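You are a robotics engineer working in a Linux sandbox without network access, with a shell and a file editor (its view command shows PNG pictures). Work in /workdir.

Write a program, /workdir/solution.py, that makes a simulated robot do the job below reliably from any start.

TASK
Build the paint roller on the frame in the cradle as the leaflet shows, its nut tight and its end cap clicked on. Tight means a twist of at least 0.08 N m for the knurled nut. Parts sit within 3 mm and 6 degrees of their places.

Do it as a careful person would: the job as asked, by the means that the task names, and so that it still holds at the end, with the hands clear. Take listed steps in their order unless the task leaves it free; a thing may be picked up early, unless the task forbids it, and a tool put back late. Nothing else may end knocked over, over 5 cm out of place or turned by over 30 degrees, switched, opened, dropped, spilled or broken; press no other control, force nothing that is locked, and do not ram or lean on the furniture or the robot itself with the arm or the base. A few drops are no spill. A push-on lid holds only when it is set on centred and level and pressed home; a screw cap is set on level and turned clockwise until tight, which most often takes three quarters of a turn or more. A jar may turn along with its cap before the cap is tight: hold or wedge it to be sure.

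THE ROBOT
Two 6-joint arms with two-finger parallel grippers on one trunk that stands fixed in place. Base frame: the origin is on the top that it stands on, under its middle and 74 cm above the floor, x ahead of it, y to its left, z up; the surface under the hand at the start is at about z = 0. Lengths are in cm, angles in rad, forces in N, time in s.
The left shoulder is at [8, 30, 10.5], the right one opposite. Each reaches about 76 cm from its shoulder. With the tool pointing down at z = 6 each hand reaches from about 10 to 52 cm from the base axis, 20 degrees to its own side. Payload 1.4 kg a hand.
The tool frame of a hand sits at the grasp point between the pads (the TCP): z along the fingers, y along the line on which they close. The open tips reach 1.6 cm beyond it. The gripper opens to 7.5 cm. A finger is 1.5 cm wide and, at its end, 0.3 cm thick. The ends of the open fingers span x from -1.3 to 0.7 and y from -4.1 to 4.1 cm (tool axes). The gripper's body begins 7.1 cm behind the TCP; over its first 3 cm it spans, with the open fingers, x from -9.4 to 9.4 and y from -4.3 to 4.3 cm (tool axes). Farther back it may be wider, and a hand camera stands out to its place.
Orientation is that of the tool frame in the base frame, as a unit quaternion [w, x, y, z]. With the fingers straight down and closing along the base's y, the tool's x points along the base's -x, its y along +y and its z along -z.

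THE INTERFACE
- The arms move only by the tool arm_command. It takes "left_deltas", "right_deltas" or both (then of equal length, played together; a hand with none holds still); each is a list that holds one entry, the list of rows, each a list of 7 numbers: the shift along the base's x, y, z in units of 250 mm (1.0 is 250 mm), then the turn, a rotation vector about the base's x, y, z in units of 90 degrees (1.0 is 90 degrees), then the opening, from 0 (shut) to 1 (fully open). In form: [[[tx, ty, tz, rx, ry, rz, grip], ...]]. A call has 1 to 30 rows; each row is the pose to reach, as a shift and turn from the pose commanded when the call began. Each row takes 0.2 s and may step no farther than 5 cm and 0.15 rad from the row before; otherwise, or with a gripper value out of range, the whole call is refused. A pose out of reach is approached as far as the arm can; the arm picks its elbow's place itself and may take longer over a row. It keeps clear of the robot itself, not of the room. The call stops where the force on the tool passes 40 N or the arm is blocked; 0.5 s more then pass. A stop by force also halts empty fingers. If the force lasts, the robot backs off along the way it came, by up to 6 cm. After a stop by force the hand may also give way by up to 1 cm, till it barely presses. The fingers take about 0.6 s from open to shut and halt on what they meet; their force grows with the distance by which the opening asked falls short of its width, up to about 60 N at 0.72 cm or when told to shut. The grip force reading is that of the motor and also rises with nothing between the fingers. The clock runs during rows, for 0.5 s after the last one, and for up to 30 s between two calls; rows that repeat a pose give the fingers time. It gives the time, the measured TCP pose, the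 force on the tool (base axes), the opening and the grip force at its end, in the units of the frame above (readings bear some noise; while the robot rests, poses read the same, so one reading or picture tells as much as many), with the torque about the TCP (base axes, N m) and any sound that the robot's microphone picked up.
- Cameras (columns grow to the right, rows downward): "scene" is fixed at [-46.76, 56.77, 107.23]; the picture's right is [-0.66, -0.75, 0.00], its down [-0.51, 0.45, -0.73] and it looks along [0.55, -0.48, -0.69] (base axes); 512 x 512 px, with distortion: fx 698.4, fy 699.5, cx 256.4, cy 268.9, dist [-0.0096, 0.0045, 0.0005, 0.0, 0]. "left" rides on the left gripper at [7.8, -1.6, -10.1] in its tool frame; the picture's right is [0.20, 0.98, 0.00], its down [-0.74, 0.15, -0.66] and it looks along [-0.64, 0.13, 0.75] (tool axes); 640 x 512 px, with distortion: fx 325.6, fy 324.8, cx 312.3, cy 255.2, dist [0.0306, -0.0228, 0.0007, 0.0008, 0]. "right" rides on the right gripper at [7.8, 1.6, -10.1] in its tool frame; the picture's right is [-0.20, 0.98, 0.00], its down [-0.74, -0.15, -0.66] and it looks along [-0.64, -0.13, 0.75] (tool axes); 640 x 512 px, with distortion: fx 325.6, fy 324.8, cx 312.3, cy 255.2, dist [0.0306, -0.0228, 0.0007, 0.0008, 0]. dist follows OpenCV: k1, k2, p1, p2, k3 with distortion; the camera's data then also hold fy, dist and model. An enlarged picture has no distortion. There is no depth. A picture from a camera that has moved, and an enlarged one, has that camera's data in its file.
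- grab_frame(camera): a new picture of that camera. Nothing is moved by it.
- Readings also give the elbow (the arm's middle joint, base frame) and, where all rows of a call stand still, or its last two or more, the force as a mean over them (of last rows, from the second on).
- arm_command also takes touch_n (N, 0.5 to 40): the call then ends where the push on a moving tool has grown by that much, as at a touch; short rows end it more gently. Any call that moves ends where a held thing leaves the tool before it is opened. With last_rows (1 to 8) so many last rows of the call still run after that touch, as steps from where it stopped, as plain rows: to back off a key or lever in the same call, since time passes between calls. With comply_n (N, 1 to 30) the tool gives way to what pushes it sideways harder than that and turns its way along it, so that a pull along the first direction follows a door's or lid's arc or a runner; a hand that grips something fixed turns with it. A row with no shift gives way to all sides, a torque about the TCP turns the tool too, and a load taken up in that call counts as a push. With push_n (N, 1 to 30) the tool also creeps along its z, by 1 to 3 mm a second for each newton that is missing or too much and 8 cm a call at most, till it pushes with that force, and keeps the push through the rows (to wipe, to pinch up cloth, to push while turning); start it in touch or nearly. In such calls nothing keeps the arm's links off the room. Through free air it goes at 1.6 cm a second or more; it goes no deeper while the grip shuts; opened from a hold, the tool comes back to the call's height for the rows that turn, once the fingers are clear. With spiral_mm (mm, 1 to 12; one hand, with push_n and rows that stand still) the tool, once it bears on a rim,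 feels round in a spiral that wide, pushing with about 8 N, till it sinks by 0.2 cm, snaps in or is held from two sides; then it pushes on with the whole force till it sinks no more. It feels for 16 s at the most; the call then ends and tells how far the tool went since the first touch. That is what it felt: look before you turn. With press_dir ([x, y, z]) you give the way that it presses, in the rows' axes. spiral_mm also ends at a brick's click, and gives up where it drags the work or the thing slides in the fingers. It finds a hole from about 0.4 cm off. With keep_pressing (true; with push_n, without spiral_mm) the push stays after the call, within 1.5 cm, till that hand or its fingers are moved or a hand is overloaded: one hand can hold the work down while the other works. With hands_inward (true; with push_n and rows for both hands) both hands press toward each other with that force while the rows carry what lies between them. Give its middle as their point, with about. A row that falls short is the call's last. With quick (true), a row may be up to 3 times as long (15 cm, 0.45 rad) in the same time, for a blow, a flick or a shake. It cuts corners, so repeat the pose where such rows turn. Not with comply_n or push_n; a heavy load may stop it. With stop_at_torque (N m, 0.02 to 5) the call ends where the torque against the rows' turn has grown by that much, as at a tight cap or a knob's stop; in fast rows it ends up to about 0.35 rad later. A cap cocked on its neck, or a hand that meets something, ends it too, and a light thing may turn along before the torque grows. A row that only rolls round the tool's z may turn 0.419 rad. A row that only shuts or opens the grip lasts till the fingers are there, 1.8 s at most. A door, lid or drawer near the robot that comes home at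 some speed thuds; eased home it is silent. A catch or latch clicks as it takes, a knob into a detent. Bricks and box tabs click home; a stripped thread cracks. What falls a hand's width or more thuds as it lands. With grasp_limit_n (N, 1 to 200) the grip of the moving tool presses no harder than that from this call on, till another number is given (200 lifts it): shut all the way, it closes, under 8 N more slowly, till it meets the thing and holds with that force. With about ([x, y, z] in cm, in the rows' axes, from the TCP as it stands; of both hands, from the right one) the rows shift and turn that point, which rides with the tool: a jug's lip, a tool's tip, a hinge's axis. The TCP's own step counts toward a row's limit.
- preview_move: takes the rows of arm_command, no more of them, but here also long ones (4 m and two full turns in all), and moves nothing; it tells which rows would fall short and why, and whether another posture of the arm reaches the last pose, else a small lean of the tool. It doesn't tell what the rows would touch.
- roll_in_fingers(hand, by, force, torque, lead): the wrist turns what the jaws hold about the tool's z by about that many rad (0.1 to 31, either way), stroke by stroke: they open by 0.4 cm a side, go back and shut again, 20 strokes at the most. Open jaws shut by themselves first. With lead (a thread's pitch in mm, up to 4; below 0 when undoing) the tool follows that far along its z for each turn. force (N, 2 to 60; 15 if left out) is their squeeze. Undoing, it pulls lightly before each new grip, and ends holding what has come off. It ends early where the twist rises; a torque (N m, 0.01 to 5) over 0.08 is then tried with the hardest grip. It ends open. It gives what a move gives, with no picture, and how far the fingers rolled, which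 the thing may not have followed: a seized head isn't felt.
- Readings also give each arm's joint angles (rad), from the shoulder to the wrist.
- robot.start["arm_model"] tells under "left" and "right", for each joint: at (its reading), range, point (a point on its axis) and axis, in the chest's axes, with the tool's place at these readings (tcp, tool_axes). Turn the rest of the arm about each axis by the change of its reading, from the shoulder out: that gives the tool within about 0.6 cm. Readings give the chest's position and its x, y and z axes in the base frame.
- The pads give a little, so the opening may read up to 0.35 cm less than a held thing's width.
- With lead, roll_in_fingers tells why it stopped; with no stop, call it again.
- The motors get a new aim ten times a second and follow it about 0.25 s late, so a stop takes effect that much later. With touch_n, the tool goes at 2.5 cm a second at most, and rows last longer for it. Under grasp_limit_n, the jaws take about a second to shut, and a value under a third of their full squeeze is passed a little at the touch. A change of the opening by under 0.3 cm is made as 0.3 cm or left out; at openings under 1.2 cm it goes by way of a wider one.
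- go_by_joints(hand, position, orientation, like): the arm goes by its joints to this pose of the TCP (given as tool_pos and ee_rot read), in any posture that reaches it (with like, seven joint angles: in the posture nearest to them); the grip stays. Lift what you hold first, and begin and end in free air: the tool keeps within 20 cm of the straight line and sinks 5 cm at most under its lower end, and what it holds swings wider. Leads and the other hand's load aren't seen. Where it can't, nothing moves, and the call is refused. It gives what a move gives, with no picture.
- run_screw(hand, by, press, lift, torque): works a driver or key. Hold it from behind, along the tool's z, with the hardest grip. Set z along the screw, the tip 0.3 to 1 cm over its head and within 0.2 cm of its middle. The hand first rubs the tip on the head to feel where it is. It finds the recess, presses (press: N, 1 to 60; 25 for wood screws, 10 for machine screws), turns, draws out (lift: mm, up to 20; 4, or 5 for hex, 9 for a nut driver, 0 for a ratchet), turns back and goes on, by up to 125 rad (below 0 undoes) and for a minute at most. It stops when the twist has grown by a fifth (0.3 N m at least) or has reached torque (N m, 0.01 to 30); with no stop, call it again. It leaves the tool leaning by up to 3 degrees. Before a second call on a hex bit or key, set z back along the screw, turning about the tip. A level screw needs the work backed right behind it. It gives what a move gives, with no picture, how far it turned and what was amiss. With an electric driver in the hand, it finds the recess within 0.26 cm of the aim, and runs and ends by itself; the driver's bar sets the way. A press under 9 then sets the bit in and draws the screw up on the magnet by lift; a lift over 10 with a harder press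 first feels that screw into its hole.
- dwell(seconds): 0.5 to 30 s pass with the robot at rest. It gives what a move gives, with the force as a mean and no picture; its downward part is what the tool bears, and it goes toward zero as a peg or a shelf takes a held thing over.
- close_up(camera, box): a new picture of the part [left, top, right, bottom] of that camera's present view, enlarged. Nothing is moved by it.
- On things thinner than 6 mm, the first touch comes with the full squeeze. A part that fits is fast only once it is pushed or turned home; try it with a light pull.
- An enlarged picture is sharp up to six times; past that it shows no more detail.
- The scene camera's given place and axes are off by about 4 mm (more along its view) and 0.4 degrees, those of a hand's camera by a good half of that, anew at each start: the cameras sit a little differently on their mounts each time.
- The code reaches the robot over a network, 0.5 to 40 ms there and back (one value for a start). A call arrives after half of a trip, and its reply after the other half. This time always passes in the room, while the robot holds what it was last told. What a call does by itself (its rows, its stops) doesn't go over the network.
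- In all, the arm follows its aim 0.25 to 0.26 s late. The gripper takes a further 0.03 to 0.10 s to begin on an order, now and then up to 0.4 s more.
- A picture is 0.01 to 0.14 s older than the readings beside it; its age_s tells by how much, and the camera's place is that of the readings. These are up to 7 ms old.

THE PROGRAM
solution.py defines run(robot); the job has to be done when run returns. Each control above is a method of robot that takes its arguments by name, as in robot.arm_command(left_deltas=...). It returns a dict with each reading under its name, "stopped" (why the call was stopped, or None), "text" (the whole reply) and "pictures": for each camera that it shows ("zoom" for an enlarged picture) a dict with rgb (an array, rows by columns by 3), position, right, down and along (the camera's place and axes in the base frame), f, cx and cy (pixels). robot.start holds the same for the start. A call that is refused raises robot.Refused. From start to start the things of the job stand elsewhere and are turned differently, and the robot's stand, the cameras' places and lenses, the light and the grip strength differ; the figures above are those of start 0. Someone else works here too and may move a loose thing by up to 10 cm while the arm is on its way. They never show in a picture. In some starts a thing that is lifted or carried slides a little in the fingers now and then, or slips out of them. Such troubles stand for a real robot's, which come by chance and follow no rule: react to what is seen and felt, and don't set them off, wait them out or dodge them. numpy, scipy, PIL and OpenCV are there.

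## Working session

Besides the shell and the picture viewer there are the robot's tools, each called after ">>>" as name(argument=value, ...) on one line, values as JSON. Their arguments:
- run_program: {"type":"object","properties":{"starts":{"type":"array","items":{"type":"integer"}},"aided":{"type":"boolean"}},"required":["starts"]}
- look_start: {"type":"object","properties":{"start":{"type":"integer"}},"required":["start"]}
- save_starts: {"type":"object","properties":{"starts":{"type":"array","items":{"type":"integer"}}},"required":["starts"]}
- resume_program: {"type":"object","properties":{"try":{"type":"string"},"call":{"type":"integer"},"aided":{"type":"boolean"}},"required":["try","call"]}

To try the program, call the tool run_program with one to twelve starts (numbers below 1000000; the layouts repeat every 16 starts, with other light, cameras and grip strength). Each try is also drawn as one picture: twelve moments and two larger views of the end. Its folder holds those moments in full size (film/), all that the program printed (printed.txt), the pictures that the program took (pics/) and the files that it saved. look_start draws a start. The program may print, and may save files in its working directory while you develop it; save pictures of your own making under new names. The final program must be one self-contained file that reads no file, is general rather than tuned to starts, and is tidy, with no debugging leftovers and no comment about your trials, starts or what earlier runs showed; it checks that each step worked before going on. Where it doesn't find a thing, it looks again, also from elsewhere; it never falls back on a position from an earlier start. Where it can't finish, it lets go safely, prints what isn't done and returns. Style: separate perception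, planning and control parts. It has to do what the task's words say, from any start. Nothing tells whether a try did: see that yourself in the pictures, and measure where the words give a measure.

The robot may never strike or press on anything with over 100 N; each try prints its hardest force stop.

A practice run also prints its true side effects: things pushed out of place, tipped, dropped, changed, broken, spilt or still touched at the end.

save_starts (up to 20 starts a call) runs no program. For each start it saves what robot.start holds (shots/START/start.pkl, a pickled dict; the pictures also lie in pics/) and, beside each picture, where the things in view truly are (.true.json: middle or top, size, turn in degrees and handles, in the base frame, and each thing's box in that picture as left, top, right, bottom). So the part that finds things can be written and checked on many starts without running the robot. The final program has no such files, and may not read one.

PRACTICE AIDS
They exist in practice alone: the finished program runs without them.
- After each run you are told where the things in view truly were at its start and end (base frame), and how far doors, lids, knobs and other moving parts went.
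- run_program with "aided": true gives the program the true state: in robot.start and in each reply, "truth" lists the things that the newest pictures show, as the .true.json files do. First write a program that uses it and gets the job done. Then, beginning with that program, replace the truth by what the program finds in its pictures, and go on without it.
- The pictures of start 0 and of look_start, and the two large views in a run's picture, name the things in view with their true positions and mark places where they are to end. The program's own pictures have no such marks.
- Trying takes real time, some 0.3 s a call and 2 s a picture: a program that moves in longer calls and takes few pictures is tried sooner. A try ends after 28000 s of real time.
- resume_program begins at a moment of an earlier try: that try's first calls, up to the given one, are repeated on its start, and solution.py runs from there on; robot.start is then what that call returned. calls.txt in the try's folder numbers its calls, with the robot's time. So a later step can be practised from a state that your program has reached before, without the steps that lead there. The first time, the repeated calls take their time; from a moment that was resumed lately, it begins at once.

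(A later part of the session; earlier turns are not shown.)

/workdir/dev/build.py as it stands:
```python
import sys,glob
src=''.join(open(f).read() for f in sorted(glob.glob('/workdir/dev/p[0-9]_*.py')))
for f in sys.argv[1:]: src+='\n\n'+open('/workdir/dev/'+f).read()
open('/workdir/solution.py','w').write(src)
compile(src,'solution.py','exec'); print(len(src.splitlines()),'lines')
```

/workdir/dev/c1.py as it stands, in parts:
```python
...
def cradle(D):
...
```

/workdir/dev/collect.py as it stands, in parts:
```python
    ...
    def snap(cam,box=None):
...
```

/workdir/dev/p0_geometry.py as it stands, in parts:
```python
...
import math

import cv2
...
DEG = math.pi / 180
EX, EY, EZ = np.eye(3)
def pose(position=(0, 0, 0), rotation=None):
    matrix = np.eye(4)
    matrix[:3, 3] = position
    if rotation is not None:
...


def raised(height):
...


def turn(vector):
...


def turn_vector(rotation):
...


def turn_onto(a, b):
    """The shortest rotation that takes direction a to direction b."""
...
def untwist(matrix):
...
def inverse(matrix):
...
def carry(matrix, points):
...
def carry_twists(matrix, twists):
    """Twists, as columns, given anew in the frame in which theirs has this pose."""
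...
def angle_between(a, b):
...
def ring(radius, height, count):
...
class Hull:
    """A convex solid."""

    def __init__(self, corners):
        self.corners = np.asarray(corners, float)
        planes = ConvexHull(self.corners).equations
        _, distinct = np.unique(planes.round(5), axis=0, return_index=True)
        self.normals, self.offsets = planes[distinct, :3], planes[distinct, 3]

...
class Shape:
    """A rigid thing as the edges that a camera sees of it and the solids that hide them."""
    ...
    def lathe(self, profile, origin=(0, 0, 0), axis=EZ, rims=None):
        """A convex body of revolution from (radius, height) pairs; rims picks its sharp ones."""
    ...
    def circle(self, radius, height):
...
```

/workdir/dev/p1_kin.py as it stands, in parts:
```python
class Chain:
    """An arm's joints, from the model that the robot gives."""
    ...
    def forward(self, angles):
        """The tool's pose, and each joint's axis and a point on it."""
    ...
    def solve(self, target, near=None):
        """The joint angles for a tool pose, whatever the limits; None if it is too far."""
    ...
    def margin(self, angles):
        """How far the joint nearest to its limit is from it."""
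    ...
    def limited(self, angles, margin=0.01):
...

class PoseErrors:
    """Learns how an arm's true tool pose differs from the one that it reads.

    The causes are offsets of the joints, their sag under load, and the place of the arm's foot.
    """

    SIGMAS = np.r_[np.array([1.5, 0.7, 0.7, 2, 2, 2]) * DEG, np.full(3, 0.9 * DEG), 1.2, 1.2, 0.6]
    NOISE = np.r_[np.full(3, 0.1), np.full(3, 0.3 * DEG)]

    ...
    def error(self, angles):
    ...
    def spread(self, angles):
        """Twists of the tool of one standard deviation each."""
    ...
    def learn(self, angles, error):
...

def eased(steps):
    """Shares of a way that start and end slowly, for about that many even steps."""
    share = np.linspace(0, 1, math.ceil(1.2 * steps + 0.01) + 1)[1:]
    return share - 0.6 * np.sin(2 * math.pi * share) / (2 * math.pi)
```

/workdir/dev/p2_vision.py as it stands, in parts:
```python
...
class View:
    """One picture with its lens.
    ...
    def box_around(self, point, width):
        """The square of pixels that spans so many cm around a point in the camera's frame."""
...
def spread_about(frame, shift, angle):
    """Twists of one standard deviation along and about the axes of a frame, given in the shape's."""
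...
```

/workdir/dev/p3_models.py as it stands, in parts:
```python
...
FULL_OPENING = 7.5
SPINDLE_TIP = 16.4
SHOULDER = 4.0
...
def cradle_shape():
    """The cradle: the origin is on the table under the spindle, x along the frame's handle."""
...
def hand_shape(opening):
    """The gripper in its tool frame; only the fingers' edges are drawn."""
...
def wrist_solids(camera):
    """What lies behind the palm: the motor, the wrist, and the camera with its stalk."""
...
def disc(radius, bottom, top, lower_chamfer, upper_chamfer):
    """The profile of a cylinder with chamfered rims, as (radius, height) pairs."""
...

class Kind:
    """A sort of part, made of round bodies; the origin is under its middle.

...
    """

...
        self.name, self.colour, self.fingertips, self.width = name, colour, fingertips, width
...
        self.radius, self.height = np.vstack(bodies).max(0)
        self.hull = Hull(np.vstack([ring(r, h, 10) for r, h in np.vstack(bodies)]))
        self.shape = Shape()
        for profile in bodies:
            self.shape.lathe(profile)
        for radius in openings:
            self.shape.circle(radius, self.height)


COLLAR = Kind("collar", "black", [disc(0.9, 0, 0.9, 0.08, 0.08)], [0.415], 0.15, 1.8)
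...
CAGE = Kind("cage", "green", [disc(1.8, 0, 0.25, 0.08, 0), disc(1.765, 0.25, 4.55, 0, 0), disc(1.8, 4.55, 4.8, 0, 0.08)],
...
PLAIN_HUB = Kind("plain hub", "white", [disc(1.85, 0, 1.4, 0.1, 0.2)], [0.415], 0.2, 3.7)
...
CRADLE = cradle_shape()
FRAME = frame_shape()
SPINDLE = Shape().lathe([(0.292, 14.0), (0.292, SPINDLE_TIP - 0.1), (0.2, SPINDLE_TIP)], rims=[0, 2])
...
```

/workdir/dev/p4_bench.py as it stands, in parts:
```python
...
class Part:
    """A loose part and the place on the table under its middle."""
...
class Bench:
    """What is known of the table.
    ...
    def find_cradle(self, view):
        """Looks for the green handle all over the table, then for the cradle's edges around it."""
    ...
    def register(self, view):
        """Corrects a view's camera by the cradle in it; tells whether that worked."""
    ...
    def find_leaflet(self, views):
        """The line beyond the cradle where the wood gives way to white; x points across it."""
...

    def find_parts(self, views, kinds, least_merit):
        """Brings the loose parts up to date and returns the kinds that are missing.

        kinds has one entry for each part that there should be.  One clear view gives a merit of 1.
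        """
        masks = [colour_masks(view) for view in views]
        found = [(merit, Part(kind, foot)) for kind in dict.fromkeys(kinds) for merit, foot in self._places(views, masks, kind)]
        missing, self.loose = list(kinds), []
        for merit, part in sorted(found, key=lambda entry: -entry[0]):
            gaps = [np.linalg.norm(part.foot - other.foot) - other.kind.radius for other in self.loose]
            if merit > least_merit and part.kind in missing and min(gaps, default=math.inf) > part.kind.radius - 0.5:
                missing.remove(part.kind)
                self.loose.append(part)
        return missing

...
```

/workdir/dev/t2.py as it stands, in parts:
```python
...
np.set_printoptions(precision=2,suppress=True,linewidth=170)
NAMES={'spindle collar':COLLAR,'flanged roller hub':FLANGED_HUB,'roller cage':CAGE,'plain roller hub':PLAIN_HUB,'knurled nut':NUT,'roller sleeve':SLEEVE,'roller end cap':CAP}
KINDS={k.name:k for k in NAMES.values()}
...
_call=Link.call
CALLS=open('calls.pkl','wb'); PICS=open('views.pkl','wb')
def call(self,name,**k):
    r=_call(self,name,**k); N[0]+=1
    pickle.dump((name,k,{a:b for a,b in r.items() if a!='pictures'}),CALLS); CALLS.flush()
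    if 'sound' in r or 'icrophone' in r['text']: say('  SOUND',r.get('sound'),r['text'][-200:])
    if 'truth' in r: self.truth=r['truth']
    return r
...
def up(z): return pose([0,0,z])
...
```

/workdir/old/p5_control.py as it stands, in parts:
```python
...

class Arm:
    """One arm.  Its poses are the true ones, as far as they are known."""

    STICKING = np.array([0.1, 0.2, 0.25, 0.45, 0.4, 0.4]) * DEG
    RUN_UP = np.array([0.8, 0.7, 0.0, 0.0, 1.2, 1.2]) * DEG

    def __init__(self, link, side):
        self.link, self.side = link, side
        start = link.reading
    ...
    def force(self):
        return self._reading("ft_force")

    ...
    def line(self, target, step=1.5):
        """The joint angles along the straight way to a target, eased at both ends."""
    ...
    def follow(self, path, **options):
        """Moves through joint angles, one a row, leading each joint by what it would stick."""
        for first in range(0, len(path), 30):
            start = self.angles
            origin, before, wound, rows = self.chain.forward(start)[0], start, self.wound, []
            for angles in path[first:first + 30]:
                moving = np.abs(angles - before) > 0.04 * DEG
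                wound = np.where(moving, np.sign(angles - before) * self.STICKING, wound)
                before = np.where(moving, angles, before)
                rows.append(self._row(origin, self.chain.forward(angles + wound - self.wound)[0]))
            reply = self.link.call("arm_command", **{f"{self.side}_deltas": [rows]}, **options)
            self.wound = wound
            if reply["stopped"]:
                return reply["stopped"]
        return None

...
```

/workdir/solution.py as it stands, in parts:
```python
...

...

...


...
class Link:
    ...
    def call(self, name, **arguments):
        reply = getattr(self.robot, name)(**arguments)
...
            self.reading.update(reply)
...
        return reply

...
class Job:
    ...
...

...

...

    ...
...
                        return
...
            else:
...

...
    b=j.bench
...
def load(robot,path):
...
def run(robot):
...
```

```bash
cd /workdir; ls dev/p*; git status 2>/dev/null | head -1
python3 - <<'E'
import os
s=open('/workdir/old/p5_control.py').read()
errors=s[s.index("class PoseErrors:"):s.index("class Arm:")].rstrip()+"\n"
k=open('/workdir/old/p1_kin.py').read()
open('/workdir/dev/p1_kin.py','w').write(k+"\n\n"+errors+'''

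def eased(steps):
    """Shares of a way that start and end slowly, for about that many even steps."""
    share = np.linspace(0, 1, math.ceil(1.2 * steps + 0.01) + 1)[1:]
    return share - 0.6 * np.sin(2 * math.pi * share) / (2 * math.pi)
''')
for f in ('p5_control.py','p6_planning.py'):
    if os.path.exists('/workdir/dev/'+f): os.remove('/workdir/dev/'+f)
E
cat > dev/p5_observer.py <<'E'


# ======================================================================================
# Perception: measuring with the hands' cameras
# ======================================================================================

class Load:
    """A part in the fingers: its pose in the tool frame, and the place that it was taken from."""

    def __init__(self, kind, placed, origin):
        self.kind, self.placed, self.origin = kind, placed, origin


class Observer:
    """Takes the pictures, and by them keeps the bench, the arms' errors and their loads up to date."""

    FOUND = 0.47

    def __init__(self, link, bench):
        self.link, self.bench = link, bench
        self.scene_lens = View(link.reading["pictures"]["scene"])

    def scene(self):
        lens = self.scene_lens
        view = self.link.picture("scene", lens.box_around(carry(inverse(lens.camera), (28, 0, 3)), 72))
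        if self.bench.cradle_support < 0.75 and self.bench.leaflet is None:
            self.bench.find_cradle(view)
        return view

    def calibrate(self, arm):
        """Finds how the camera sits on the hand, from the fingers in its picture."""
        view = self.link.picture(arm.side)
        view.camera = np.eye(4)
        placed, support = fit(view, hand_shape(arm.opening), inverse(arm.mount), spread_about(arm.mount, 0.25, 0.15 * DEG))
        if support > self.FOUND:
            arm.mount = inverse(placed)

    def picture(self, arm, centre=None, width=None):
        """A picture of the hand's camera: all of it, or so many cm around a point, enlarged."""
        box = None if centre is None else arm.lens.box_around(carry(inverse(arm.tool @ arm.mount), centre), width)
        view = self.link.picture(arm.side, box)
        view.camera = arm.tool @ arm.mount
        view.covers = [(hand_shape(arm.opening), inverse(arm.mount))]
        return view

    def anchor(self, arm, angles, view):
        """Learns from the cradle in a hand's picture where that hand truly was."""
        view.camera = arm.tool_at(angles) @ arm.mount
        view.doubt = carry_twists(inverse(arm.mount), arm.errors.spread(angles))
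        if self.bench.register(view):
            arm.errors.learn(angles, inverse(arm.chain.forward(angles)[0]) @ view.camera @ inverse(arm.mount))
        return view

    def sight(self, arm):
        view = self.picture(arm)
        view.covers += [(arm.load.kind.shape, inverse(arm.mount) @ arm.load.placed)] if arm.load else []
        return self.anchor(arm, arm.angles, view)

    def _fit_part(self, arm, kind, expected, spreads, covers=()):
        """A part's pose, or None.  Each later spread is wider and has to fit clearly better."""
        view = self.picture(arm, carry(expected, kind.height / 2 * EZ), 1.25 * max(kind.height, 2 * kind.radius) + 2)
        fits = [fit(view, kind.shape, expected, spread, covers) for spread in spreads]
        placed, support = fits[np.argmax([support - 0.06 * rank for rank, (_, support) in enumerate(fits)])]
        return placed if support > self.FOUND else None

    def foot(self, arm, kind, expected, doubt):
        """Where exactly a part stands on the table; None if it is not there."""
        spreads = [spread_about(np.eye(4), (shift, shift, min(shift, 0.3)), (0.3 * DEG, 0.3 * DEG, 0)) for shift in (doubt, 2.5 * doubt)]
        placed = self._fit_part(arm, kind, pose(expected), spreads, [(CRADLE, self.bench.cradle), *self.bench.covers])
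        return None if placed is None else placed[:3, 3]

    def check_load(self, arm):
        """Measures how the part lies in the fingers; tells whether it is there."""
        load = arm.load
        pinch = raised(min(load.kind.height / 2 + load.kind.fingertips / 2, load.kind.fingertips + 1.5))
        spreads = [spread_about(pinch, (shift, 0.04, shift), (0.5 * DEG, angle, 0)) for shift, angle in ((0.12, 1.5 * DEG), (0.45, 7 * DEG))]
        placed = self._fit_part(arm, load.kind, arm.tool @ load.placed, spreads)
        if placed is not None:
            load.placed = inverse(arm.tool) @ placed
        return placed is not None

    def check_spindle(self, arm):
        """Measures how the spindle leans, since the frame has play in the cradle."""
        bench = self.bench
        view = self.picture(arm, carry(bench.spindle, (SPINDLE_TIP - 1.1) * EZ), 6)
        covers = bench.covers + ([(arm.load.kind.shape, arm.tool @ arm.load.placed)] if arm.load else [])
        placed, support = fit(view, SPINDLE, bench.cradle, spread_about(raised(6), (0.1, 0.03, 0.02), (0.8 * DEG, 0.3 * DEG, 0)), covers)
        if support > self.FOUND:
            bench.spindle = placed

    def height_on_spindle(self, arm, kind, expected):
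        """How high a part sits on the spindle, if that is near the expected height; else None."""
        spindle = self.bench.spindle
        spreads = [spread_about(np.eye(4), (0.06, 0.06, 0.3), (DEG, DEG, 0))]
        placed = self._fit_part(arm, kind, spindle @ raised(expected), spreads, [*self.bench.covers, (SPINDLE, spindle)])
        return None if placed is None else placed[2, 3]
E
cat > dev/p6_planning.py <<'E'


# ======================================================================================
# Planning: grasps and ways that keep clear of everything
# ======================================================================================

ORDER = [COLLAR, FLANGED_HUB, CAGE, PLAIN_HUB, COLLAR, NUT, SLEEVE, CAP]

# Poses of the left hand as position, tilt and roll in degrees; the right hand mirrors them.
PARK = ((22, 26, 21), 26, 40)
LOOKOUTS = [((16, 14, 21), 26, 0), ((22, 7, 22), 22, -20), ((34, 12, 20), 19, 35), ((24, 36, 21), 24, 100)]
FURTHER_LOOKOUTS = [((36, 22, 20), 19, 100), ((36, 22, 20), 19, 0), ((26, 14, 21), 22, -90)]


def tool_axes(heading, tilt):
    """The fingers point down, leaning by the tilt toward the heading."""
    return turn(heading * EZ) @ turn(-tilt * EY) @ np.diag([-1.0, 1.0, -1.0])


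def fingertip_pose(point, heading, tilt):
    """The tool's pose that has the fingers' lowest corners on either side of a point."""
    axes = tool_axes(heading, tilt)
    return pose(point - axes @ [0.68, 0, 1.57], axes)


def hold(kind, tilt):
    """The pose in the tool frame that a part is to have between the pads."""
    return inverse(fingertip_pose(np.array([-0.45 if kind.height < 2 else -0.2, 0, kind.fingertips]), 0, tilt))


def cylinder_points(radius, bottom, top, step=0.8):
    count = max(6, round(2 * math.pi * radius / step))
    sides = [ring(radius, z, count) for z in np.linspace(bottom, top, math.ceil((top - bottom) / step) + 1)]
    return np.vstack(sides + [ring(radius / 2, top, count // 2)])


TRUNK_POINTS = np.vstack([cylinder_points(*size, 1.2) for size in ((5.4, 0, 5.5), (3.8, 5.5, 11), (2.4, 11, 35))])
LEAFLET_POINTS = np.array([[0.5 * z, y, z] for y in np.arange(-33, 33, 1.5) for z in np.arange(0, 27, 1.5)])
CRADLE_POINTS = np.vstack([*(np.linspace(a, b, 2 + int(math.dist(a, b) / 0.7)) for a, b in CRADLE.lines),
                           cylinder_points(0.3, 3, SPINDLE_TIP),
                           carry(pose((7.5, 0, 9.5), turn_onto(EZ, EX)), cylinder_points(1.3, 0, 15.5))])


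class Grasp:
    """A way to take an upright part from the table."""

    def __init__(self, arm, kind, heading, tilt):
        self.arm, self.heading, self.placed = arm, heading, hold(kind, tilt)
        self.opening = min(FULL_OPENING, kind.width + 2.4)
        self.hover = kind.height - kind.fingertips + 2

    def tool(self, foot, height=0.0):
        return pose(foot + height * EZ, turn(self.heading * EZ)) @ inverse(self.placed)


class Space:
    """The room that one hand, with what it holds, has among the points around it."""

    def __init__(self, arm, points, opening):
        self.arm, self.points = arm, points
        self.solids = hand_shape(opening).solids + wrist_solids(arm.mount)
        if arm.load:
            self.solids.append(Hull(carry(arm.load.placed, arm.load.kind.hull.corners)))
        self.corners = np.vstack([solid.corners for solid in self.solids])

    def clearance(self, tool):
        near, least = carry(inverse(tool), self.points), 4.0
        for solid in self.solids:
            inside = ((near > solid.corners.min(0) - least) & (near < solid.corners.max(0) + least)).all(1)
            if inside.any():
                least = min(least, solid.clearance(near[inside]).min())
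        return least

    def along(self, path):
        """The least clearance on a path, from the table too."""
        return min(min(self.clearance(tool), carry(tool, self.corners)[:, 2].min()) for tool in map(self.arm.tool_at, path))

    def route(self, goal):
        """Joint angles from where the arm is to the goal, over what lies between; None if there is no way."""
        start, best = self.arm.angles, (0.0, None)
        wanted = min(2.0, 0.8 * self.along([start, goal]))
        for height in (0, 14, 18, 22, 26, 30):
            path = self._through([start, self._raised(start, height), self._raised(goal, height), goal])
            clearance = self.along(path)
            if clearance >= min(wanted, 1.25 * wanted):
                return path
            if clearance > max(best[0], wanted / 2):
                best = clearance, path
        return best[1]

    def _raised(self, angles, height):
        tool = self.arm.tool_at(angles)
        higher = self.arm.angles_for(pose([*tool[:2, 3], max(tool[2, 3], height)], tool[:3, :3]), angles)
        return angles if higher is None or tool[2, 3] >= height else self.arm.chain.limited(higher, 3 * DEG)

    def _through(self, stops):
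        path = []
        for a, b in zip(stops, stops[1:]):
            if np.abs(b - a).max() > 1e-3:
                tools = [self.arm.tool_at(a + share * (b - a)) for share in np.linspace(0, 1, 7)]
                moves = np.array([untwist(inverse(p) @ q) for p, q in zip(tools, tools[1:])])
                steps = 6 * max(np.linalg.norm(moves[:, :3], axis=1).max() / 2.5, np.linalg.norm(moves[:, 3:], axis=1).max() / 0.085)
                path += [a + share * (b - a) for share in eased(steps)]
        return path or [stops[-1]]


class Planner:
    """Chooses poses and paths from what is known of the bench."""

    def __init__(self, bench, arms):
        self.bench, self.arms = bench, arms

    def space(self, arm, opening, without=None):
        bench, points = self.bench, [TRUNK_POINTS]
        if bench.leaflet is not None:
            points += [carry(bench.cradle, CRADLE_POINTS), carry(bench.leaflet, LEAFLET_POINTS)]
            points += [carry(bench.spindle, cylinder_points(kind.radius, z, z + kind.height)) for kind, z in bench.stack]
            points += [cylinder_points(part.kind.radius, 0, part.kind.height) + part.foot for part in bench.loose if part is not without]
        return Space(arm, np.vstack(points), opening)

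    def lookout(self, arm, position, tilt, roll):
        position = np.multiply(position, [1, arm.sign, 1])
        return pose(position, tool_axes(arm.chain.bearing(position), tilt * DEG) @ turn(arm.sign * roll * DEG * EZ))

    def on_spindle(self, arm, placed, height, turned=0.0, offset=(0, 0)):
        """The tool's pose that has a part, with this pose in the tool frame, on the spindle's line."""
        foot = carry(self.bench.spindle, height * EZ)
        axes = turn_onto(EZ, self.bench.spindle[:3, 2]) @ turn((arm.chain.bearing(foot) + turned) * EZ)
        return pose(foot + axes @ [*offset, 0], axes) @ inverse(placed)

    def reaches(self, arm, tool, margin=4 * DEG):
        return arm.chain.margin(arm.angles_for(tool)) > margin

    def least_tilt(self, arm, kind):
        """The wrist can't point straight down above the spindle, so the part is held at a slant."""
        tilts = np.arange(kind.least_tilt, 35, 2) * DEG
        return next((tilt for tilt in tilts if self.reaches(arm, self.on_spindle(arm, hold(kind, tilt), SPINDLE_TIP + 2))), tilts[-1])

    def grasp_clearance(self, space, grasp, foot):
        return min(space.clearance(grasp.tool(foot, height)) for height in (0, 1.5, 3.5, 6, 9))

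    def grasps(self, part):
        """The ways to take a part, the best first."""
        rated = []
        for arm in (arm for arm in self.arms if arm.sign * part.foot[1] > -11):
            least, bearing = self.least_tilt(arm, part.kind), arm.chain.bearing(part.foot)
            space = self.space(arm, Grasp(arm, part.kind, 0, 0).opening, part)
            for extra, aside in itertools.product(np.array([0, 5, 10]) * DEG, np.arange(-105, 106, 15) * DEG):
                grasp = Grasp(arm, part.kind, bearing + aside, least + extra)
                clearance = self.grasp_clearance(space, grasp, part.foot)
                if clearance > 0.2 and all(self.reaches(arm, grasp.tool(part.foot, height)) for height in (0, grasp.hover)):
                    cost = 0.35 * abs(aside) + 4 * extra + 0.04 * max(0, -arm.sign * part.foot[1])
                    rated.append((min(clearance, 1.2) + 0.4 * min(clearance, 2.5) - cost, grasp))
        return [grasp for _, grasp in sorted(rated, key=lambda entry: -entry[0])]

    def seat(self, kind):
        """The height at which a part's underside belongs."""
        return kind.seat or SHOULDER + sum(lower.height for lower, _ in self.bench.stack)

    def release_height(self, arm, rest):
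        """How far down the hand can take a part before the palm nears the spindle's tip."""
        palm, tip = hand_shape(FULL_OPENING).solids[-1], carry(self.bench.spindle, SPINDLE_TIP * EZ)
        height = SPINDLE_TIP - 0.6
        while height > rest and palm.clearance(carry(inverse(self.on_spindle(arm, arm.load.placed, height)), tip)) > 1.0:
            height -= 0.1
        return max(height, rest)

    def sweep(self, arm, placed, height):
        """How far the hand can swing around the spindle, clockwise and back."""
        angles = np.arange(68, 19, -6) * DEG
        return [side * next((angle for angle in angles if self.reaches(arm, self.on_spindle(arm, placed, height, side * angle))), angles[-1])
                for side in (-1, 1)]

    def swing(self, arm, placed, height, start, end):
        """The joint angles along an arc around the spindle."""
        path = [arm.angles]
        for share in eased(abs(end - start) / 0.095):
            path.append(arm.angles_for(self.on_spindle(arm, placed, height, start + share * (end - start)), path[-1]))
        return [arm.chain.limited(angles) for angles in path[1:]]
E
cat > dev/p7_control.py <<'E'


# ======================================================================================
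# Control: the arms
# ======================================================================================

class Link:
    """The robot's calls, its latest readings and the sounds that it has heard."""

    def __init__(self, robot):
        self.robot, self.reading, self.sounds = robot, dict(robot.start), []

    def call(self, name, **arguments):
        reply = getattr(self.robot, name)(**arguments)
        if name != "preview_move":
            self.reading.update(reply)
        if reply.get("heard"):
            self.sounds.append(str(reply["heard"]))
        return reply

    def picture(self, camera, box=None):
        if box is None:
            return View(self.call("grab_frame", camera=camera)["pictures"][camera])
        return View(self.call("close_up", camera=camera, box=[int(edge) for edge in box])["pictures"]["zoom"])


class Arm:
    """One arm.  Its poses are the true ones, as far as they are known."""

    STICKING = np.array([0.1, 0.2, 0.25, 0.45, 0.4, 0.4]) * DEG
    RUN_UP = np.array([0.8, 0.7, 0.0, 0.0, 1.2, 1.2]) * DEG

    def __init__(self, link, side):
        self.link, self.side, self.sign = link, side, 1 if side == "left" else -1
        start = link.reading
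        self.chain = Chain(start["arm_model"][side], pose(start["chest position"], np.transpose(start["chest axes"])))
        self.errors = PoseErrors(self.chain)
        self.lens = View(start["pictures"][side])
        self.mount = inverse(self.read) @ self.lens.camera
        self.grip, self.load = 1.0, None
        self.wound = np.zeros(6)

    def _reading(self, name):
        return np.array(self.link.reading[f"{self.side}_{name}"], float)

    @property
    def read(self):
        return pose(self._reading("tool_pos"), Rotation.from_quat(np.roll(self._reading("ee_rot"), -1)).as_matrix())

    @property
    def angles(self):
        coarse = self._reading("joint angles")[self.chain.real]
        fine = self.chain.solve(self.read, coarse)
        return coarse if fine is None else fine

    @property
    def tool(self):
        return self.tool_at(self.angles)

    @property
    def opening(self):
        return float(self._reading("width"))

    @property
    def push(self):
        """How hard the hand presses down."""
        return self._reading("ft_force")[2]

    @property
    def torque(self):
        """How hard the hand twists clockwise."""
        return self._reading("moment")[2]

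    def grips(self, kind):
        return -0.45 < self.opening - kind.width < 0.2

    def tool_at(self, angles):
        return self.chain.forward(angles)[0] @ self.errors.error(angles)

    def angles_for(self, target, near=None):
        """The joint readings that put the tool at the target; None if it is too far."""
        angles = self.chain.solve(target, near)
        for _ in range(3):
            if angles is not None:
                angles = self.chain.solve(target @ inverse(self.errors.error(angles)), angles)
        return angles

    def miss(self, target):
        """How far the tool is from a pose; turns count as what they do 8 cm away."""
        miss = untwist(inverse(target) @ self.tool)
        return max(np.linalg.norm(miss[:3]), 8 * np.linalg.norm(miss[3:]))

    def allowed(self, targets):
        """Whether the robot's guard against meeting itself lets the tool go to these poses."""
        rows = [self._row(self.read, self.chain.forward(self.angles_for(target))[0]) for target in targets]
        return "fall short" not in self.link.call("preview_move", **{f"{self.side}_deltas": [rows]})["text"]

    def follow(self, path, **options):
        """Moves through joint angles, leading each joint by what it would stick; returns why it stopped, if so."""
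        path = self._in_short_steps(path)
        for first in range(0, len(path), 30):
            origin, before, wound, rows = self.chain.forward(self.angles)[0], self.angles, self.wound, []
            for angles in path[first:first + 30]:
                moving = np.abs(angles - before) > 0.04 * DEG
                wound = np.where(moving, np.sign(angles - before) * self.STICKING, wound)
                before = np.where(moving, angles, before)
                rows.append(self._row(origin, self.chain.forward(angles + wound - self.wound)[0]))
            stopped = self.link.call("arm_command", **{f"{self.side}_deltas": [rows]}, **options)["stopped"]
            self.wound = np.zeros(6) if stopped else wound
            if stopped:
                return stopped
        return None

    def _in_short_steps(self, path):
        steps = [self.angles]
        for angles in path:
            step = untwist(inverse(self.chain.forward(steps[-1])[0]) @ self.chain.forward(angles)[0])
            count = math.ceil(max(np.linalg.norm(step[:3]) / 3.8, np.linalg.norm(step[3:]) / 0.125, 1))
            steps += list(np.linspace(steps[-1], angles, count + 1)[1:])
        return steps[1:]

    def _row(self, origin, aim):
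        rotation = turn_vector(aim[:3, :3] @ origin[:3, :3].T)
        return [*map(float, (aim[:3, 3] - origin[:3, 3]) / 25), *map(float, rotation / (90 * DEG)), self.grip]

    def move(self, target, step=1.5, **options):
        """Goes straight to a target, or as near as the joints allow."""
        start, path = self.tool, [self.angles]
        shift, rotation = target[:3, 3] - start[:3, 3], turn_vector(target[:3, :3] @ start[:3, :3].T)
        for share in eased(max(np.linalg.norm(shift) / step, np.linalg.norm(rotation) / 0.06)):
            angles = self.angles_for(pose(start[:3, 3] + share * shift, turn(share * rotation) @ start[:3, :3]), path[-1])
            path.append(path[-1] if angles is None else self.chain.limited(angles))
        return self.follow(path[1:], **options)

    def rise_to(self, height):
        return self.move(raised(max(height - self.tool[2, 3], 0)) @ self.tool)

    def settle(self, target, tolerance):
        for _ in range(2):
            if self.miss(target) > tolerance:
                self.move(target)

    def lower_to(self, target, beyond=0.0):
        """Comes down on a target with a run-up that every joint makes the same way each time.

        That leaves their friction and play as before, so a miss seen at one try is gone at the next.
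        """
        start = self.angles
        heights = np.r_[1.5, 1.1, 0.75, np.linspace(0.5, -beyond, 3 + round(beyond / 0.22))]
        path = [self.chain.limited(self.angles_for(raised(height) @ target, start)) for height in heights]
        way = np.sign(path[-1] - path[0]) * [0, 1, 1, 1, 0, 0] + [1, 0, 0, 0, 1, 1]
        for row, share in enumerate((1.0, 0.6, 0.25)):
            path[row] = path[row] - share * way * self.RUN_UP
        rise = [start + share * (path[0] - start) for share in eased(max(2, np.abs(path[0] - start).max() / 0.04))]
        return self.follow(rise + path + path[-1:])

    def press(self, target, limit, done):
        """Presses down harder and harder without drifting off the target's vertical, then lets up."""
        lead = np.zeros(6)
        for _ in range(25):
            angles = self.angles
            step = self.angles_for(pose([*target[:2, 3], self.tool[2, 3] - 0.25], target[:3, :3]), angles) - angles
            if self.follow([angles + step] * 2):
                return
            lead += step
            if done() or self.push > limit or self.tool[2, 3] < target[2, 3] - 1.2:
                break
        self.follow([self.angles - share * lead for share in eased(4)])

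    def set_opening(self, opening, **options):
        self.grip = float(np.clip(opening / FULL_OPENING, 0, 1))
        self.link.call("arm_command", **{f"{self.side}_deltas": [[[0.0] * 6 + [self.grip]] * 3]}, **options)

    def close_on(self, kind):
        self.set_opening(0, grasp_limit_n=kind.squeeze)
        return self.grips(kind)

    def release(self, kind):
        self.set_opening(kind.width + 2)
        self.load = None
E
cat > dev/p8_job.py <<'E'


# ======================================================================================
# The job
# ======================================================================================

class Setback(Exception):
    """A step did not work out."""


class Job:
    ABOVE_SPINDLE = 19.5
    TIGHT = 0.25
    PROBES = [(0, 0), (-0.15, 0), (0.15, 0), (0, 0.15), (0, -0.15), (-0.3, 0), (0.3, 0)]

    def __init__(self, robot):
        self.link, self.bench = Link(robot), Bench()
        self.arms = [Arm(self.link, side) for side in ("left", "right")]
        self.observer, self.planner = Observer(self.link, self.bench), Planner(self.bench, self.arms)
        self.arm = self.arms[0]
        self.to_do = list(ORDER)

    def build(self):
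        if self.bench.leaflet is None:
            self.survey()
        while self.to_do:
            kind = self.to_do[0]
            self.mount(kind)
            if kind is NUT:
                self.tighten()
            if kind is CAP:
                self.click_on()
            self.bench.stack.append((kind, self.planner.seat(kind)))
            self.to_do.pop(0)

    def clear_hands(self):
        self.recover()
        self.park()

    # ---- Getting about

    def go(self, target):
        arm = self.arm
        goal = arm.chain.limited(arm.angles_for(target), 3 * DEG)
        path = self.planner.space(arm, arm.opening).route(goal)
        if path is None:
            raise Setback("there is no free way")
        if arm.follow(path):
            raise Setback("the arm was stopped on its way")
        arm.settle(arm.tool_at(goal), 0.5)
        if arm.miss(arm.tool_at(goal)) > 1.5:
            raise Setback("the arm fell short")

    def park(self):
        target = self.planner.lookout(self.arm, *PARK)
        if self.arm.miss(target) > 3:
            self.go(target)

    def use(self, arm):
        """Only one arm works at a time; the other waits at its side."""
        if arm is not self.arm:
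            self.park()
            self.arm = arm

    def tour(self, lookouts):
        """Takes each arm in turn, its fingers open, to the lookouts."""
        for arm in sorted(self.arms, key=lambda arm: arm is not self.arm):
            self.use(arm)
            arm.set_opening(FULL_OPENING)
            for lookout in lookouts:
                try:
                    self.go(self.planner.lookout(arm, *lookout))
                except Setback:
                    continue
                yield arm

    # ---- Finding things

    def survey(self):
        observer, bench = self.observer, self.bench
        scenes, shots = [observer.scene()], []
        for arm in self.arms:
            observer.calibrate(arm)
            self.use(arm)
        for lookouts in ([PARK, *LOOKOUTS], FURTHER_LOOKOUTS):
            for arm in self.tour(lookouts):
                shots.append((arm, arm.angles, observer.picture(arm)))
                if bench.cradle_support < 0.75:
                    scenes.append(observer.scene())
            for _, _, view in shots if bench.cradle is None else []:
                bench.find_cradle(view)
            if bench.cradle is not None:
                break
        else:
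            raise Setback("the cradle is not to be seen")
        views = [view for view in (scenes[0], observer.scene()) if bench.register(view)]
        views += [observer.anchor(*shot) for shot in shots]
        bench.find_leaflet(views)
        bench.find_parts(views, self.to_do, 0.3)

    def find(self, kind):
        """A loose part of this kind: looked for in the scene, then from one lookout after another."""
        views = [self.observer.scene()]
        self.bench.register(views[0])
        tour, least_merit = self.tour(LOOKOUTS + FURTHER_LOOKOUTS), 0.85
        while True:
            self.bench.find_parts(views, self.to_do, least_merit)
            parts = [part for part in self.bench.loose if part.kind is kind]
            if parts:
                return parts[0]
            arm = next(tour, None)
            if arm is None and least_merit < 0.5:
                raise Setback(f"the {kind.name} is not to be seen")
            views, least_merit = (views + [self.observer.sight(arm)], 1.2) if arm else (views, 0.3)

    # ---- Bringing a part onto the spindle

    def mount(self, kind):
        for attempt in range(8):
            try:
                self.fetch(self.find(kind))
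                self.thread()
                self.let_down()
                if self.is_on(kind):
                    return
                raise Setback("it does not sit in its place")
            except Setback as setback:
                print(f"{kind.name}: {setback}")
                near_spindle = math.dist(self.arm.tool[:2, 3], self.bench.spindle[:2, 3]) < 4 and not self.arm.grips(kind)
                self.recover()
                if near_spindle and self.is_on(kind):
                    return
        raise Setback(f"the {kind.name} would not go on")

    def fetch(self, part):
        kind, bench, observer = part.kind, self.bench, self.observer
        grasp = next((grasp for grasp in self.planner.grasps(part)
                      if grasp.arm.allowed([grasp.tool(part.foot, height) for height in (grasp.hover, 0)])), None)
        if grasp is None:
            raise Setback("there is no room to take it")
        arm = grasp.arm
        self.use(arm)
        arm.set_opening(grasp.opening)
        self.go(grasp.tool(part.foot, grasp.hover))
        bench.find_parts([observer.sight(arm)], self.to_do, 0.85)
        part = next((seen for seen in bench.loose if seen.kind is kind and math.dist(seen.foot, part.foot) < 1.5), None)
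        if part is None:
            raise Setback("it has been moved")
        foot = observer.foot(arm, kind, part.foot, 0.3)
        if foot is None:
            bench.loose.remove(part)
            bench.empty_places.append(part)
            raise Setback("it is not where it seemed to be")
        part.foot = foot * [1, 1, 0]
        if self.planner.grasp_clearance(self.planner.space(arm, grasp.opening, part), grasp, foot) < 0.1:
            raise Setback("something is in the way")
        arm.settle(grasp.tool(foot, grasp.hover), 0.4)
        for height in (0.6, 0, 0, 0):
            arm.lower_to(grasp.tool(foot, height))
            foot = observer.foot(arm, kind, foot, 0.12)
            if foot is None:
                raise Setback("it has gone from under the hand")
            if arm.miss(grasp.tool(foot)) < 0.2:
                break
        placed = inverse(arm.tool) @ pose(foot, turn(grasp.heading * EZ))
        placed[1, 3] = 0
        if arm.miss(grasp.tool(foot)) > 0.6 or not arm.close_on(kind):
            arm.release(kind)
            raise Setback("the fingers missed it")
        arm.load = Load(kind, placed, part.foot)
        bench.loose.remove(part)
        arm.move(raised(3) @ arm.tool)
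        self.check_load()

    def check_load(self):
        if not self.arm.grips(self.arm.load.kind):
            raise Setback("it has slipped out")
        if not self.observer.check_load(self.arm):
            raise Setback("it is askew in the fingers")

    def over(self, height, offset=(0, 0)):
        return self.planner.on_spindle(self.arm, self.arm.load.placed, height, offset=offset)

    def position_of_load(self):
        """Where the held part's underside is, from the spindle's foot: outward, sideways and up."""
        placed = self.arm.load.placed
        return (inverse(self.over(0) @ placed) @ self.arm.tool @ placed)[:3, 3]

    def thread(self):
        """Sets the part over the tip and lowers it a little, till it goes on instead of resting there."""
        arm, observer, kind = self.arm, self.observer, self.arm.load.kind
        entry, viewing = kind.entry, SPINDLE_TIP + min(kind.radius + 0.6, 2.8)
        self.go(self.over(viewing))
        for offset in np.add(self.PROBES, (kind.bias, 0)):
            observer.sight(arm)
            observer.check_spindle(arm)
            self.check_load()
            if not self.planner.reaches(arm, self.over(SPINDLE_TIP + 1.2), 0):
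                raise Setback("it has turned in the fingers")
            arm.settle(self.over(viewing), 0.6)
            for _ in range(3):
                arm.lower_to(self.over(entry + 0.5, offset))
                observer.sight(arm)
                if math.dist(self.position_of_load()[:2], offset) < 0.22:
                    break
            arm.lower_to(self.over(entry + 0.5, offset), 1.1)
            observer.sight(arm)
            self.check_load()
            if self.position_of_load()[2] < entry - 0.3:
                return
            arm.move(self.over(viewing))
        raise Setback("it would not go over the spindle")

    def let_down(self):
        arm, kind = self.arm, self.arm.load.kind
        goal = self.planner.release_height(arm, self.planner.seat(kind) + kind.proud + 0.2)
        for _ in range(8):
            height = self.position_of_load()[2]
            if height < goal + 0.35 or not arm.grips(kind):
                break
            arm.move(self.over(max(height - 2.5, goal)), 0.5, touch_n=10)
        arm.release(kind)
        arm.rise_to(self.ABOVE_SPINDLE)

    def is_on(self, kind):
        """Whether a part has come to rest on the spindle where it should."""
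        arm, rest = self.arm, self.planner.seat(kind) + kind.proud
        self.observer.sight(arm)
        height = self.observer.height_on_spindle(arm, kind, rest)
        return height is not None and abs(height - rest) < 0.7

    def recover(self):
        """Leaves the working hand empty and above everything; a held part goes back to the table."""
        arm, load = self.arm, self.arm.load
        if load and arm.grips(load.kind):
            arm.rise_to(arm.tool[2, 3] + SPINDLE_TIP + 1.5 - self.position_of_load()[2])
            down = pose(load.origin, turn(arm.chain.bearing(load.origin) * EZ)) @ inverse(load.placed)
            self.go(raised(2) @ down)
            arm.move(raised(-0.2) @ down, 0.5, touch_n=8)
            self.bench.loose.append(Part(load.kind, load.origin))
        if load:
            arm.release(load.kind)
        arm.rise_to(self.ABOVE_SPINDLE if math.dist(arm.tool[:2, 3], self.bench.spindle[:2, 3]) < 8 else 14)

    # ---- The nut and the cap

    def tighten(self):
        """Turns the nut down stroke by stroke; where it resists, small steps tell whether it is tight."""
        arm, planner = self.arm, self.planner
        placed, height = hold(NUT, planner.least_tilt(arm, NUT)), planner.seat(NUT) + 0.2
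        end, start = planner.sweep(arm, placed, height)
        arm.set_opening(NUT.width + 2)
        arm.lower_to(planner.on_spindle(arm, placed, height))
        resisted = False
        for stroke in range(45):
            self.take_nut(placed, height, start, look=stroke % 4 == 0 or resisted)
            if resisted:
                for angle in start - np.arange(1, 10) * 6 * DEG:
                    arm.move(planner.on_spindle(arm, placed, height - 0.1, angle))
                    if arm.torque > self.TIGHT:
                        arm.release(NUT)
                        arm.rise_to(self.ABOVE_SPINDLE)
                        return
                resisted = False
            else:
                resisted = bool(arm.follow(planner.swing(arm, placed, height - 0.2, start, end), stop_at_torque=0.07)) or arm.torque > 0.13
            arm.release(NUT)
        raise Setback("the nut would not get tight")

    def take_nut(self, placed, height, angle, look):
        arm, planner = self.arm, self.planner
        now = untwist(inverse(planner.on_spindle(arm, placed, height) @ placed) @ arm.tool @ placed)[5]
        arm.follow(planner.swing(arm, placed, height, now, angle))
        if look:
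            self.observer.sight(arm)
        arm.settle(planner.on_spindle(arm, placed, height, angle), 0.25)
        if not arm.close_on(NUT):
            arm.release(NUT)
            raise Setback("the fingers missed the nut")

    def click_on(self):
        """Presses on the cap's middle with shut fingers until it is heard to snap."""
        arm, link = self.arm, self.link
        tilt = self.planner.least_tilt(arm, CAP)
        arm.set_opening(0)
        link.sounds.clear()
        for _ in range(3):
            top = carry(self.bench.spindle, (self.planner.seat(CAP) + CAP.proud + CAP.height) * EZ)
            target = fingertip_pose(top, arm.chain.bearing(top), tilt)
            for _ in range(2):
                arm.lower_to(raised(0.4) @ target)
                self.observer.sight(arm)
            arm.press(target, 33, lambda: link.sounds)
            arm.rise_to(target[2, 3] + 2)
            if link.sounds:
                return
        raise Setback("the end cap did not click")


def run(robot):
    job = Job(robot)
    for step in (job.build, job.clear_hands):
        try:
            step()
        except (Setback, robot.Refused) as trouble:
            print(f"Stopped: {trouble}.")
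    print("Not done: " + ", ".join(kind.name for kind in job.to_do) if job.to_do else "The paint roller is built.")
E
python3 - <<'E'
f='/workdir/dev/p3_models.py'; s=open(f).read()
a=s.index("class Kind:"); b=s.index("CRADLE = cradle_shape()")
s=s[:a]+'''class Kind:
    """A sort of part, made of round bodies; the origin is under its middle.

    fingertips: how high above that the fingers end; width: what they then close on;
    squeeze: their force; least_tilt: their slant, in degrees;
    entry: the height at which it has to be centred to go on; seat: its final one, unless it is stacked;
    proud: how far above its seat it rests before it is turned or pressed.
    """

    def __init__(self, name, colour, bodies, openings, fingertips, width,
                 squeeze=35, least_tilt=16, entry=SPINDLE_TIP, seat=None, proud=0.0, bias=-0.1):
        self.name, self.colour, self.fingertips, self.width = name, colour, fingertips, width
        self.squeeze, self.least_tilt, self.entry, self.seat, self.proud, self.bias = squeeze, least_tilt, entry, seat, proud, bias
        self.radius, self.height = np.vstack(bodies).max(0)
        self.hull = Hull(np.vstack([ring(r, h, 10) for r, h in np.vstack(bodies)]))
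        self.shape = Shape()
        for profile in bodies:
            self.shape.lathe(profile)
        for radius in openings:
            self.shape.circle(radius, self.height)


COLLAR = Kind("collar", "black", [disc(0.9, 0, 0.9, 0.08, 0.08)], [0.415], 0.15, 1.8)
FLANGED_HUB = Kind("flanged hub", "white", [disc(2.4, 0, 0.4, 0.08, 0.08), disc(1.85, 0.4, 1.8, 0, 0.15)], [0.415], 0.6, 3.7, bias=0)
CAGE = Kind("cage", "green", [disc(1.8, 0, 0.25, 0.08, 0), disc(1.765, 0.25, 4.55, 0, 0), disc(1.8, 4.55, 4.8, 0, 0.08)],
            [0.415], 1.8, 3.6, least_tilt=19, bias=0)
PLAIN_HUB = Kind("plain hub", "white", [disc(1.85, 0, 1.4, 0.1, 0.2)], [0.415], 0.2, 3.7)
NUT = Kind("nut", "yellow", [disc(1.235, 0, 1.1, 0.08, 0.08)], [0.43], 0.15, 2.5, proud=0.65)
SLEEVE = Kind("sleeve", "yellow", [disc(2.8, 0, 10.2, 0.45, 0.45)], [2.0, 2.11], 4.2, 5.6,
              squeeze=15, least_tilt=25, entry=12.9, seat=5.2)
CAP = Kind("end cap", "black", [disc(2.3, 0, 0.8, 0.08, 0.1), [(2.215, 1.05), (1.6, 1.2)]], [], 0.15, 4.6, seat=15.5, proud=0.1)
'''+s[b:]
open(f,'w').write(s)
f='/workdir/dev/p0_geometry.py'; s=open(f).read()
if 'itertools' not in s: s=s.replace("import math\n","import itertools\nimport math\n",1); open(f,'w').write(s)
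E
cat > dev/log.py <<'E'
import pickle,time as _time,traceback
np.set_printoptions(precision=2,suppress=True,linewidth=200)
NAMES={'spindle collar':COLLAR,'flanged roller hub':FLANGED_HUB,'roller cage':CAGE,'plain roller hub':PLAIN_HUB,'knurled nut':NUT,'roller sleeve':SLEEVE,'roller end cap':CAP}
KINDS={k.name:k for k in NAMES.values()}
OUT=open('out.txt','w'); N=[0]; CALLS=open('calls.pkl','wb'); PICS=open('views.pkl','wb'); JOB=[None]; TRUTH={}; TAG=['']; LAST=[None]
def say(*a): print(N[0],*[('%.2f'%x if isinstance(x,float) else x) for x in a],file=OUT,flush=True)
def wrap(cls,name,before=None,after=None):
    f=getattr(cls,name)
    def g(self,*a,**k):
        if before: before(self,*a,**k)
        try: r=f(self,*a,**k)
        except Setback as e: say('!!',name,e); raise
        if after: after(self,r,*a,**k)
        return r
    setattr(cls,name,g)
def _call(self,r,name,**k):
    N[0]+=1; pickle.dump((name,k,{a:b for a,b in r.items() if a!='pictures'}),CALLS); CALLS.flush()
    if r.get('heard'): say('  HEARD',r['heard'])
    if r.get('stopped'): say('  STOP',r['stopped'][:90])
    if name=='arm_command' and ('reach' in r['text'] or 'short' in r['text']): say('  SHORT',[l[:150] for l in r['text'].split('\n') if 'reach' in l or 'short' in l])
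    if name=='preview_move' and 'short' in r['text']: say('  PREVIEW',r['text'][:120])
    if r.get('truth') and r.get('pictures'): LAST[0]=r['truth']
wrap(Link,'call',after=_call)
def tr(*kinds): return [(t['centre'],t.get('tilt')) for t in LAST[0] or [] if NAMES.get(t['name']) in kinds]
_fit=fit
SH={id(k.shape):k.name for k in KINDS.values()}; SH[id(CRADLE)]='cradle'; SH[id(SPINDLE)]='spindle'
def fit(view,shape,expected,spread,covers=(),patches=()):
    P,s=_fit(view,shape,expected,spread,covers,patches); name=SH.get(id(shape),'hand'); d=untwist(inverse(expected)@P)
    if name=='cradle' and JOB[0] and JOB[0].bench.leaflet is not None:
        d=untwist(inverse(JOB[0].arm.tool)@expected@inverse(P)@JOB[0].arm.tool)
    say('   fit',name,s,d[:3],d[3:]/DEG)
    first=getattr(view,'n',None) is None; view.n=getattr(view,'n',N[0])
    pickle.dump(dict(n=view.n,tag=name,side='scene' if not view.covers else 'hand',rgb=cv2.imencode('.jpg',view.rgb.astype(np.uint8),[1,95])[1] if first else None,camera=view.camera,focal=view.focal,centre=view.centre,dist=view.distortion,P=P,expected=expected,spread=spread,support=s,
        own=[(JOB[0].arm.opening,p) for _,p in view.covers[:1]] if JOB[0] else [],covers=[(SH.get(id(c),'frame'),p) for c,p in covers]),PICS); PICS.flush()
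    return P,s
def save(j,name):
    b=j.bench
    d=dict(n=N[0],start=j.start0,to_do=[k.name for k in j.to_do],arm=j.arms.index(j.arm),
      bench=dict(cradle=b.cradle,spindle=b.spindle,leaflet=b.leaflet,cradle_support=b.cradle_support),stack=[(k.name,z) for k,z in b.stack],loose=[(p.kind.name,p.foot) for p in b.loose],
      arms=[dict(mount=a.mount,grip=a.grip,wound=a.wound,load=a.load and (a.load.kind.name,{k:v for k,v in vars(a.load).items() if k!='kind'}),err={k:v for k,v in vars(a.errors).items() if k!='chain'}) for a in j.arms])
    pickle.dump(d,open(f'state_{N[0]}.pkl','wb')); say('SAVED',name)
def load(robot,path):
    d=pickle.load(open(path,'rb')); j=Job(type('R',(),dict(start=d['start']))); j.link.robot=robot; j.link.reading.update(robot.start); N[0]=d['n']
    b=j.bench; vars(b).update(d['bench']); b.stack=[(KINDS[k],z) for k,z in d['stack']]; b.loose=[Part(KINDS[k],p) for k,p in d['loose']]
    j.to_do=[KINDS[k] for k in d['to_do']]; j.arm=j.arms[d['arm']]
    for a,e in zip(j.arms,d['arms']):
        vars(a.errors).update(e.pop('err')); l=e.pop('load'); vars(a).update(e)
        if l: a.load=Load.__new__(Load); vars(a.load).update(l[1],kind=KINDS[l[0]])
    return j
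def _init(j,r,robot): JOB[0]=j; j.start0={k:v for k,v in robot.start.items() if k!='truth'}; LAST[0]=robot.start.get('truth')
wrap(Job,'__init__',after=_init)
def _loose(b): return ' '.join('%s(%.1f,%.1f)'%(p.kind.name[:3],*p.foot[:2]) for p in b.loose)
wrap(Job,'survey',after=lambda j,r:say('SURVEY',j.bench.cradle[:2,3],j.bench.cradle_support,j.bench.leaflet[:2,3],_loose(j.bench)))
wrap(Bench,'find_parts',after=lambda b,r,*a:r and say('  missing',[k.name for k in r],_loose(b)))
wrap(Job,'mount',before=lambda j,k:(say('=====',k.name,'cpu %.0f'%_time.process_time()),save(j,k.name)))
wrap(Job,'tighten',before=lambda j:(say('===== tighten'),save(j,'tighten')),after=lambda j,r:say('TIGHT'))
wrap(Job,'click_on',before=lambda j:(say('===== click'),save(j,'click')),after=lambda j,r:say('CLICKED',tr(CAP,SLEEVE)))
wrap(Job,'fetch',before=lambda j,p:say('fetch',p.kind.name,p.foot[:2],tr(p.kind)),after=lambda j,r,p:say('fetched',j.arm.side,j.arm.opening,j.arm.load.placed[:3,3],j.arm.load.placed[:3,2]))
def _go(j,r,T): say(' go',j.arm.side,j.arm.tool[:3,3],'miss',j.arm.miss(T),'margin',j.arm.chain.margin(j.arm.angles)/DEG)
wrap(Job,'go',after=_go)
def _allowed(a,r,T):
    p=T[-1][:3,3]; say(' grasp',a.side,r,'aside %.0f tilt %.0f'%(math.remainder(math.atan2(T[-1][1,2],T[-1][0,2])-a.chain.bearing(p),2*math.pi)/DEG,angle_between(T[-1][:3,2],-EZ)/DEG))
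wrap(Arm,'allowed',after=_allowed)
wrap(Observer,'foot',after=lambda o,r,arm,k,e,d:say('  foot',k.name,r,'F',arm.push))
wrap(Observer,'check_spindle',after=lambda o,r,arm:say('  spindle',carry(inverse(o.bench.cradle)@o.bench.spindle,[0,0,16.4])))
wrap(Job,'position_of_load',after=lambda j,r:say('  rel',j.arm.load.kind.name,r,'F',j.arm._reading('ft_force'),tr(j.arm.load.kind)))
wrap(Job,'thread',before=lambda j:save(j,'thread'),after=lambda j,r:say('THREADED'))
wrap(Observer,'height_on_spindle',after=lambda o,r,arm,k,e:say('ON',k.name,r if r is None else r-e,tr(k)))
wrap(Job,'take_nut',after=lambda j,r,*a,**k:say(' nut',j.arm.opening,j.arm.push,[(t['centre'],t['yaw']) for t in LAST[0] or [] if 'nut' in t['name']]))
wrap(Arm,'release',before=lambda a,k:say(' release F',a._reading('ft_force'),'M',a.torque))
wrap(Arm,'press',after=lambda a,r,*x:say(' pressed',a.tool[:3,3],a._reading('ft_force')))
wrap(Job,'recover',before=lambda j:say('recover',j.arm.opening,j.arm.tool[:3,3]))
_run=run
def run(robot):
    try: _run(robot)
    except Exception: say(traceback.format_exc()); print(traceback.format_exc()[-300:])
    say('END cpu %.0f'%_time.process_time())
E
python3 dev/build.py log.py
```

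```text
dev/p0_geometry.py
dev/p1_kin.py
dev/p2_vision.py
dev/p3_models.py
dev/p4_bench.py
dev/p5_control.py
dev/p6_planning.py
1595 lines
```

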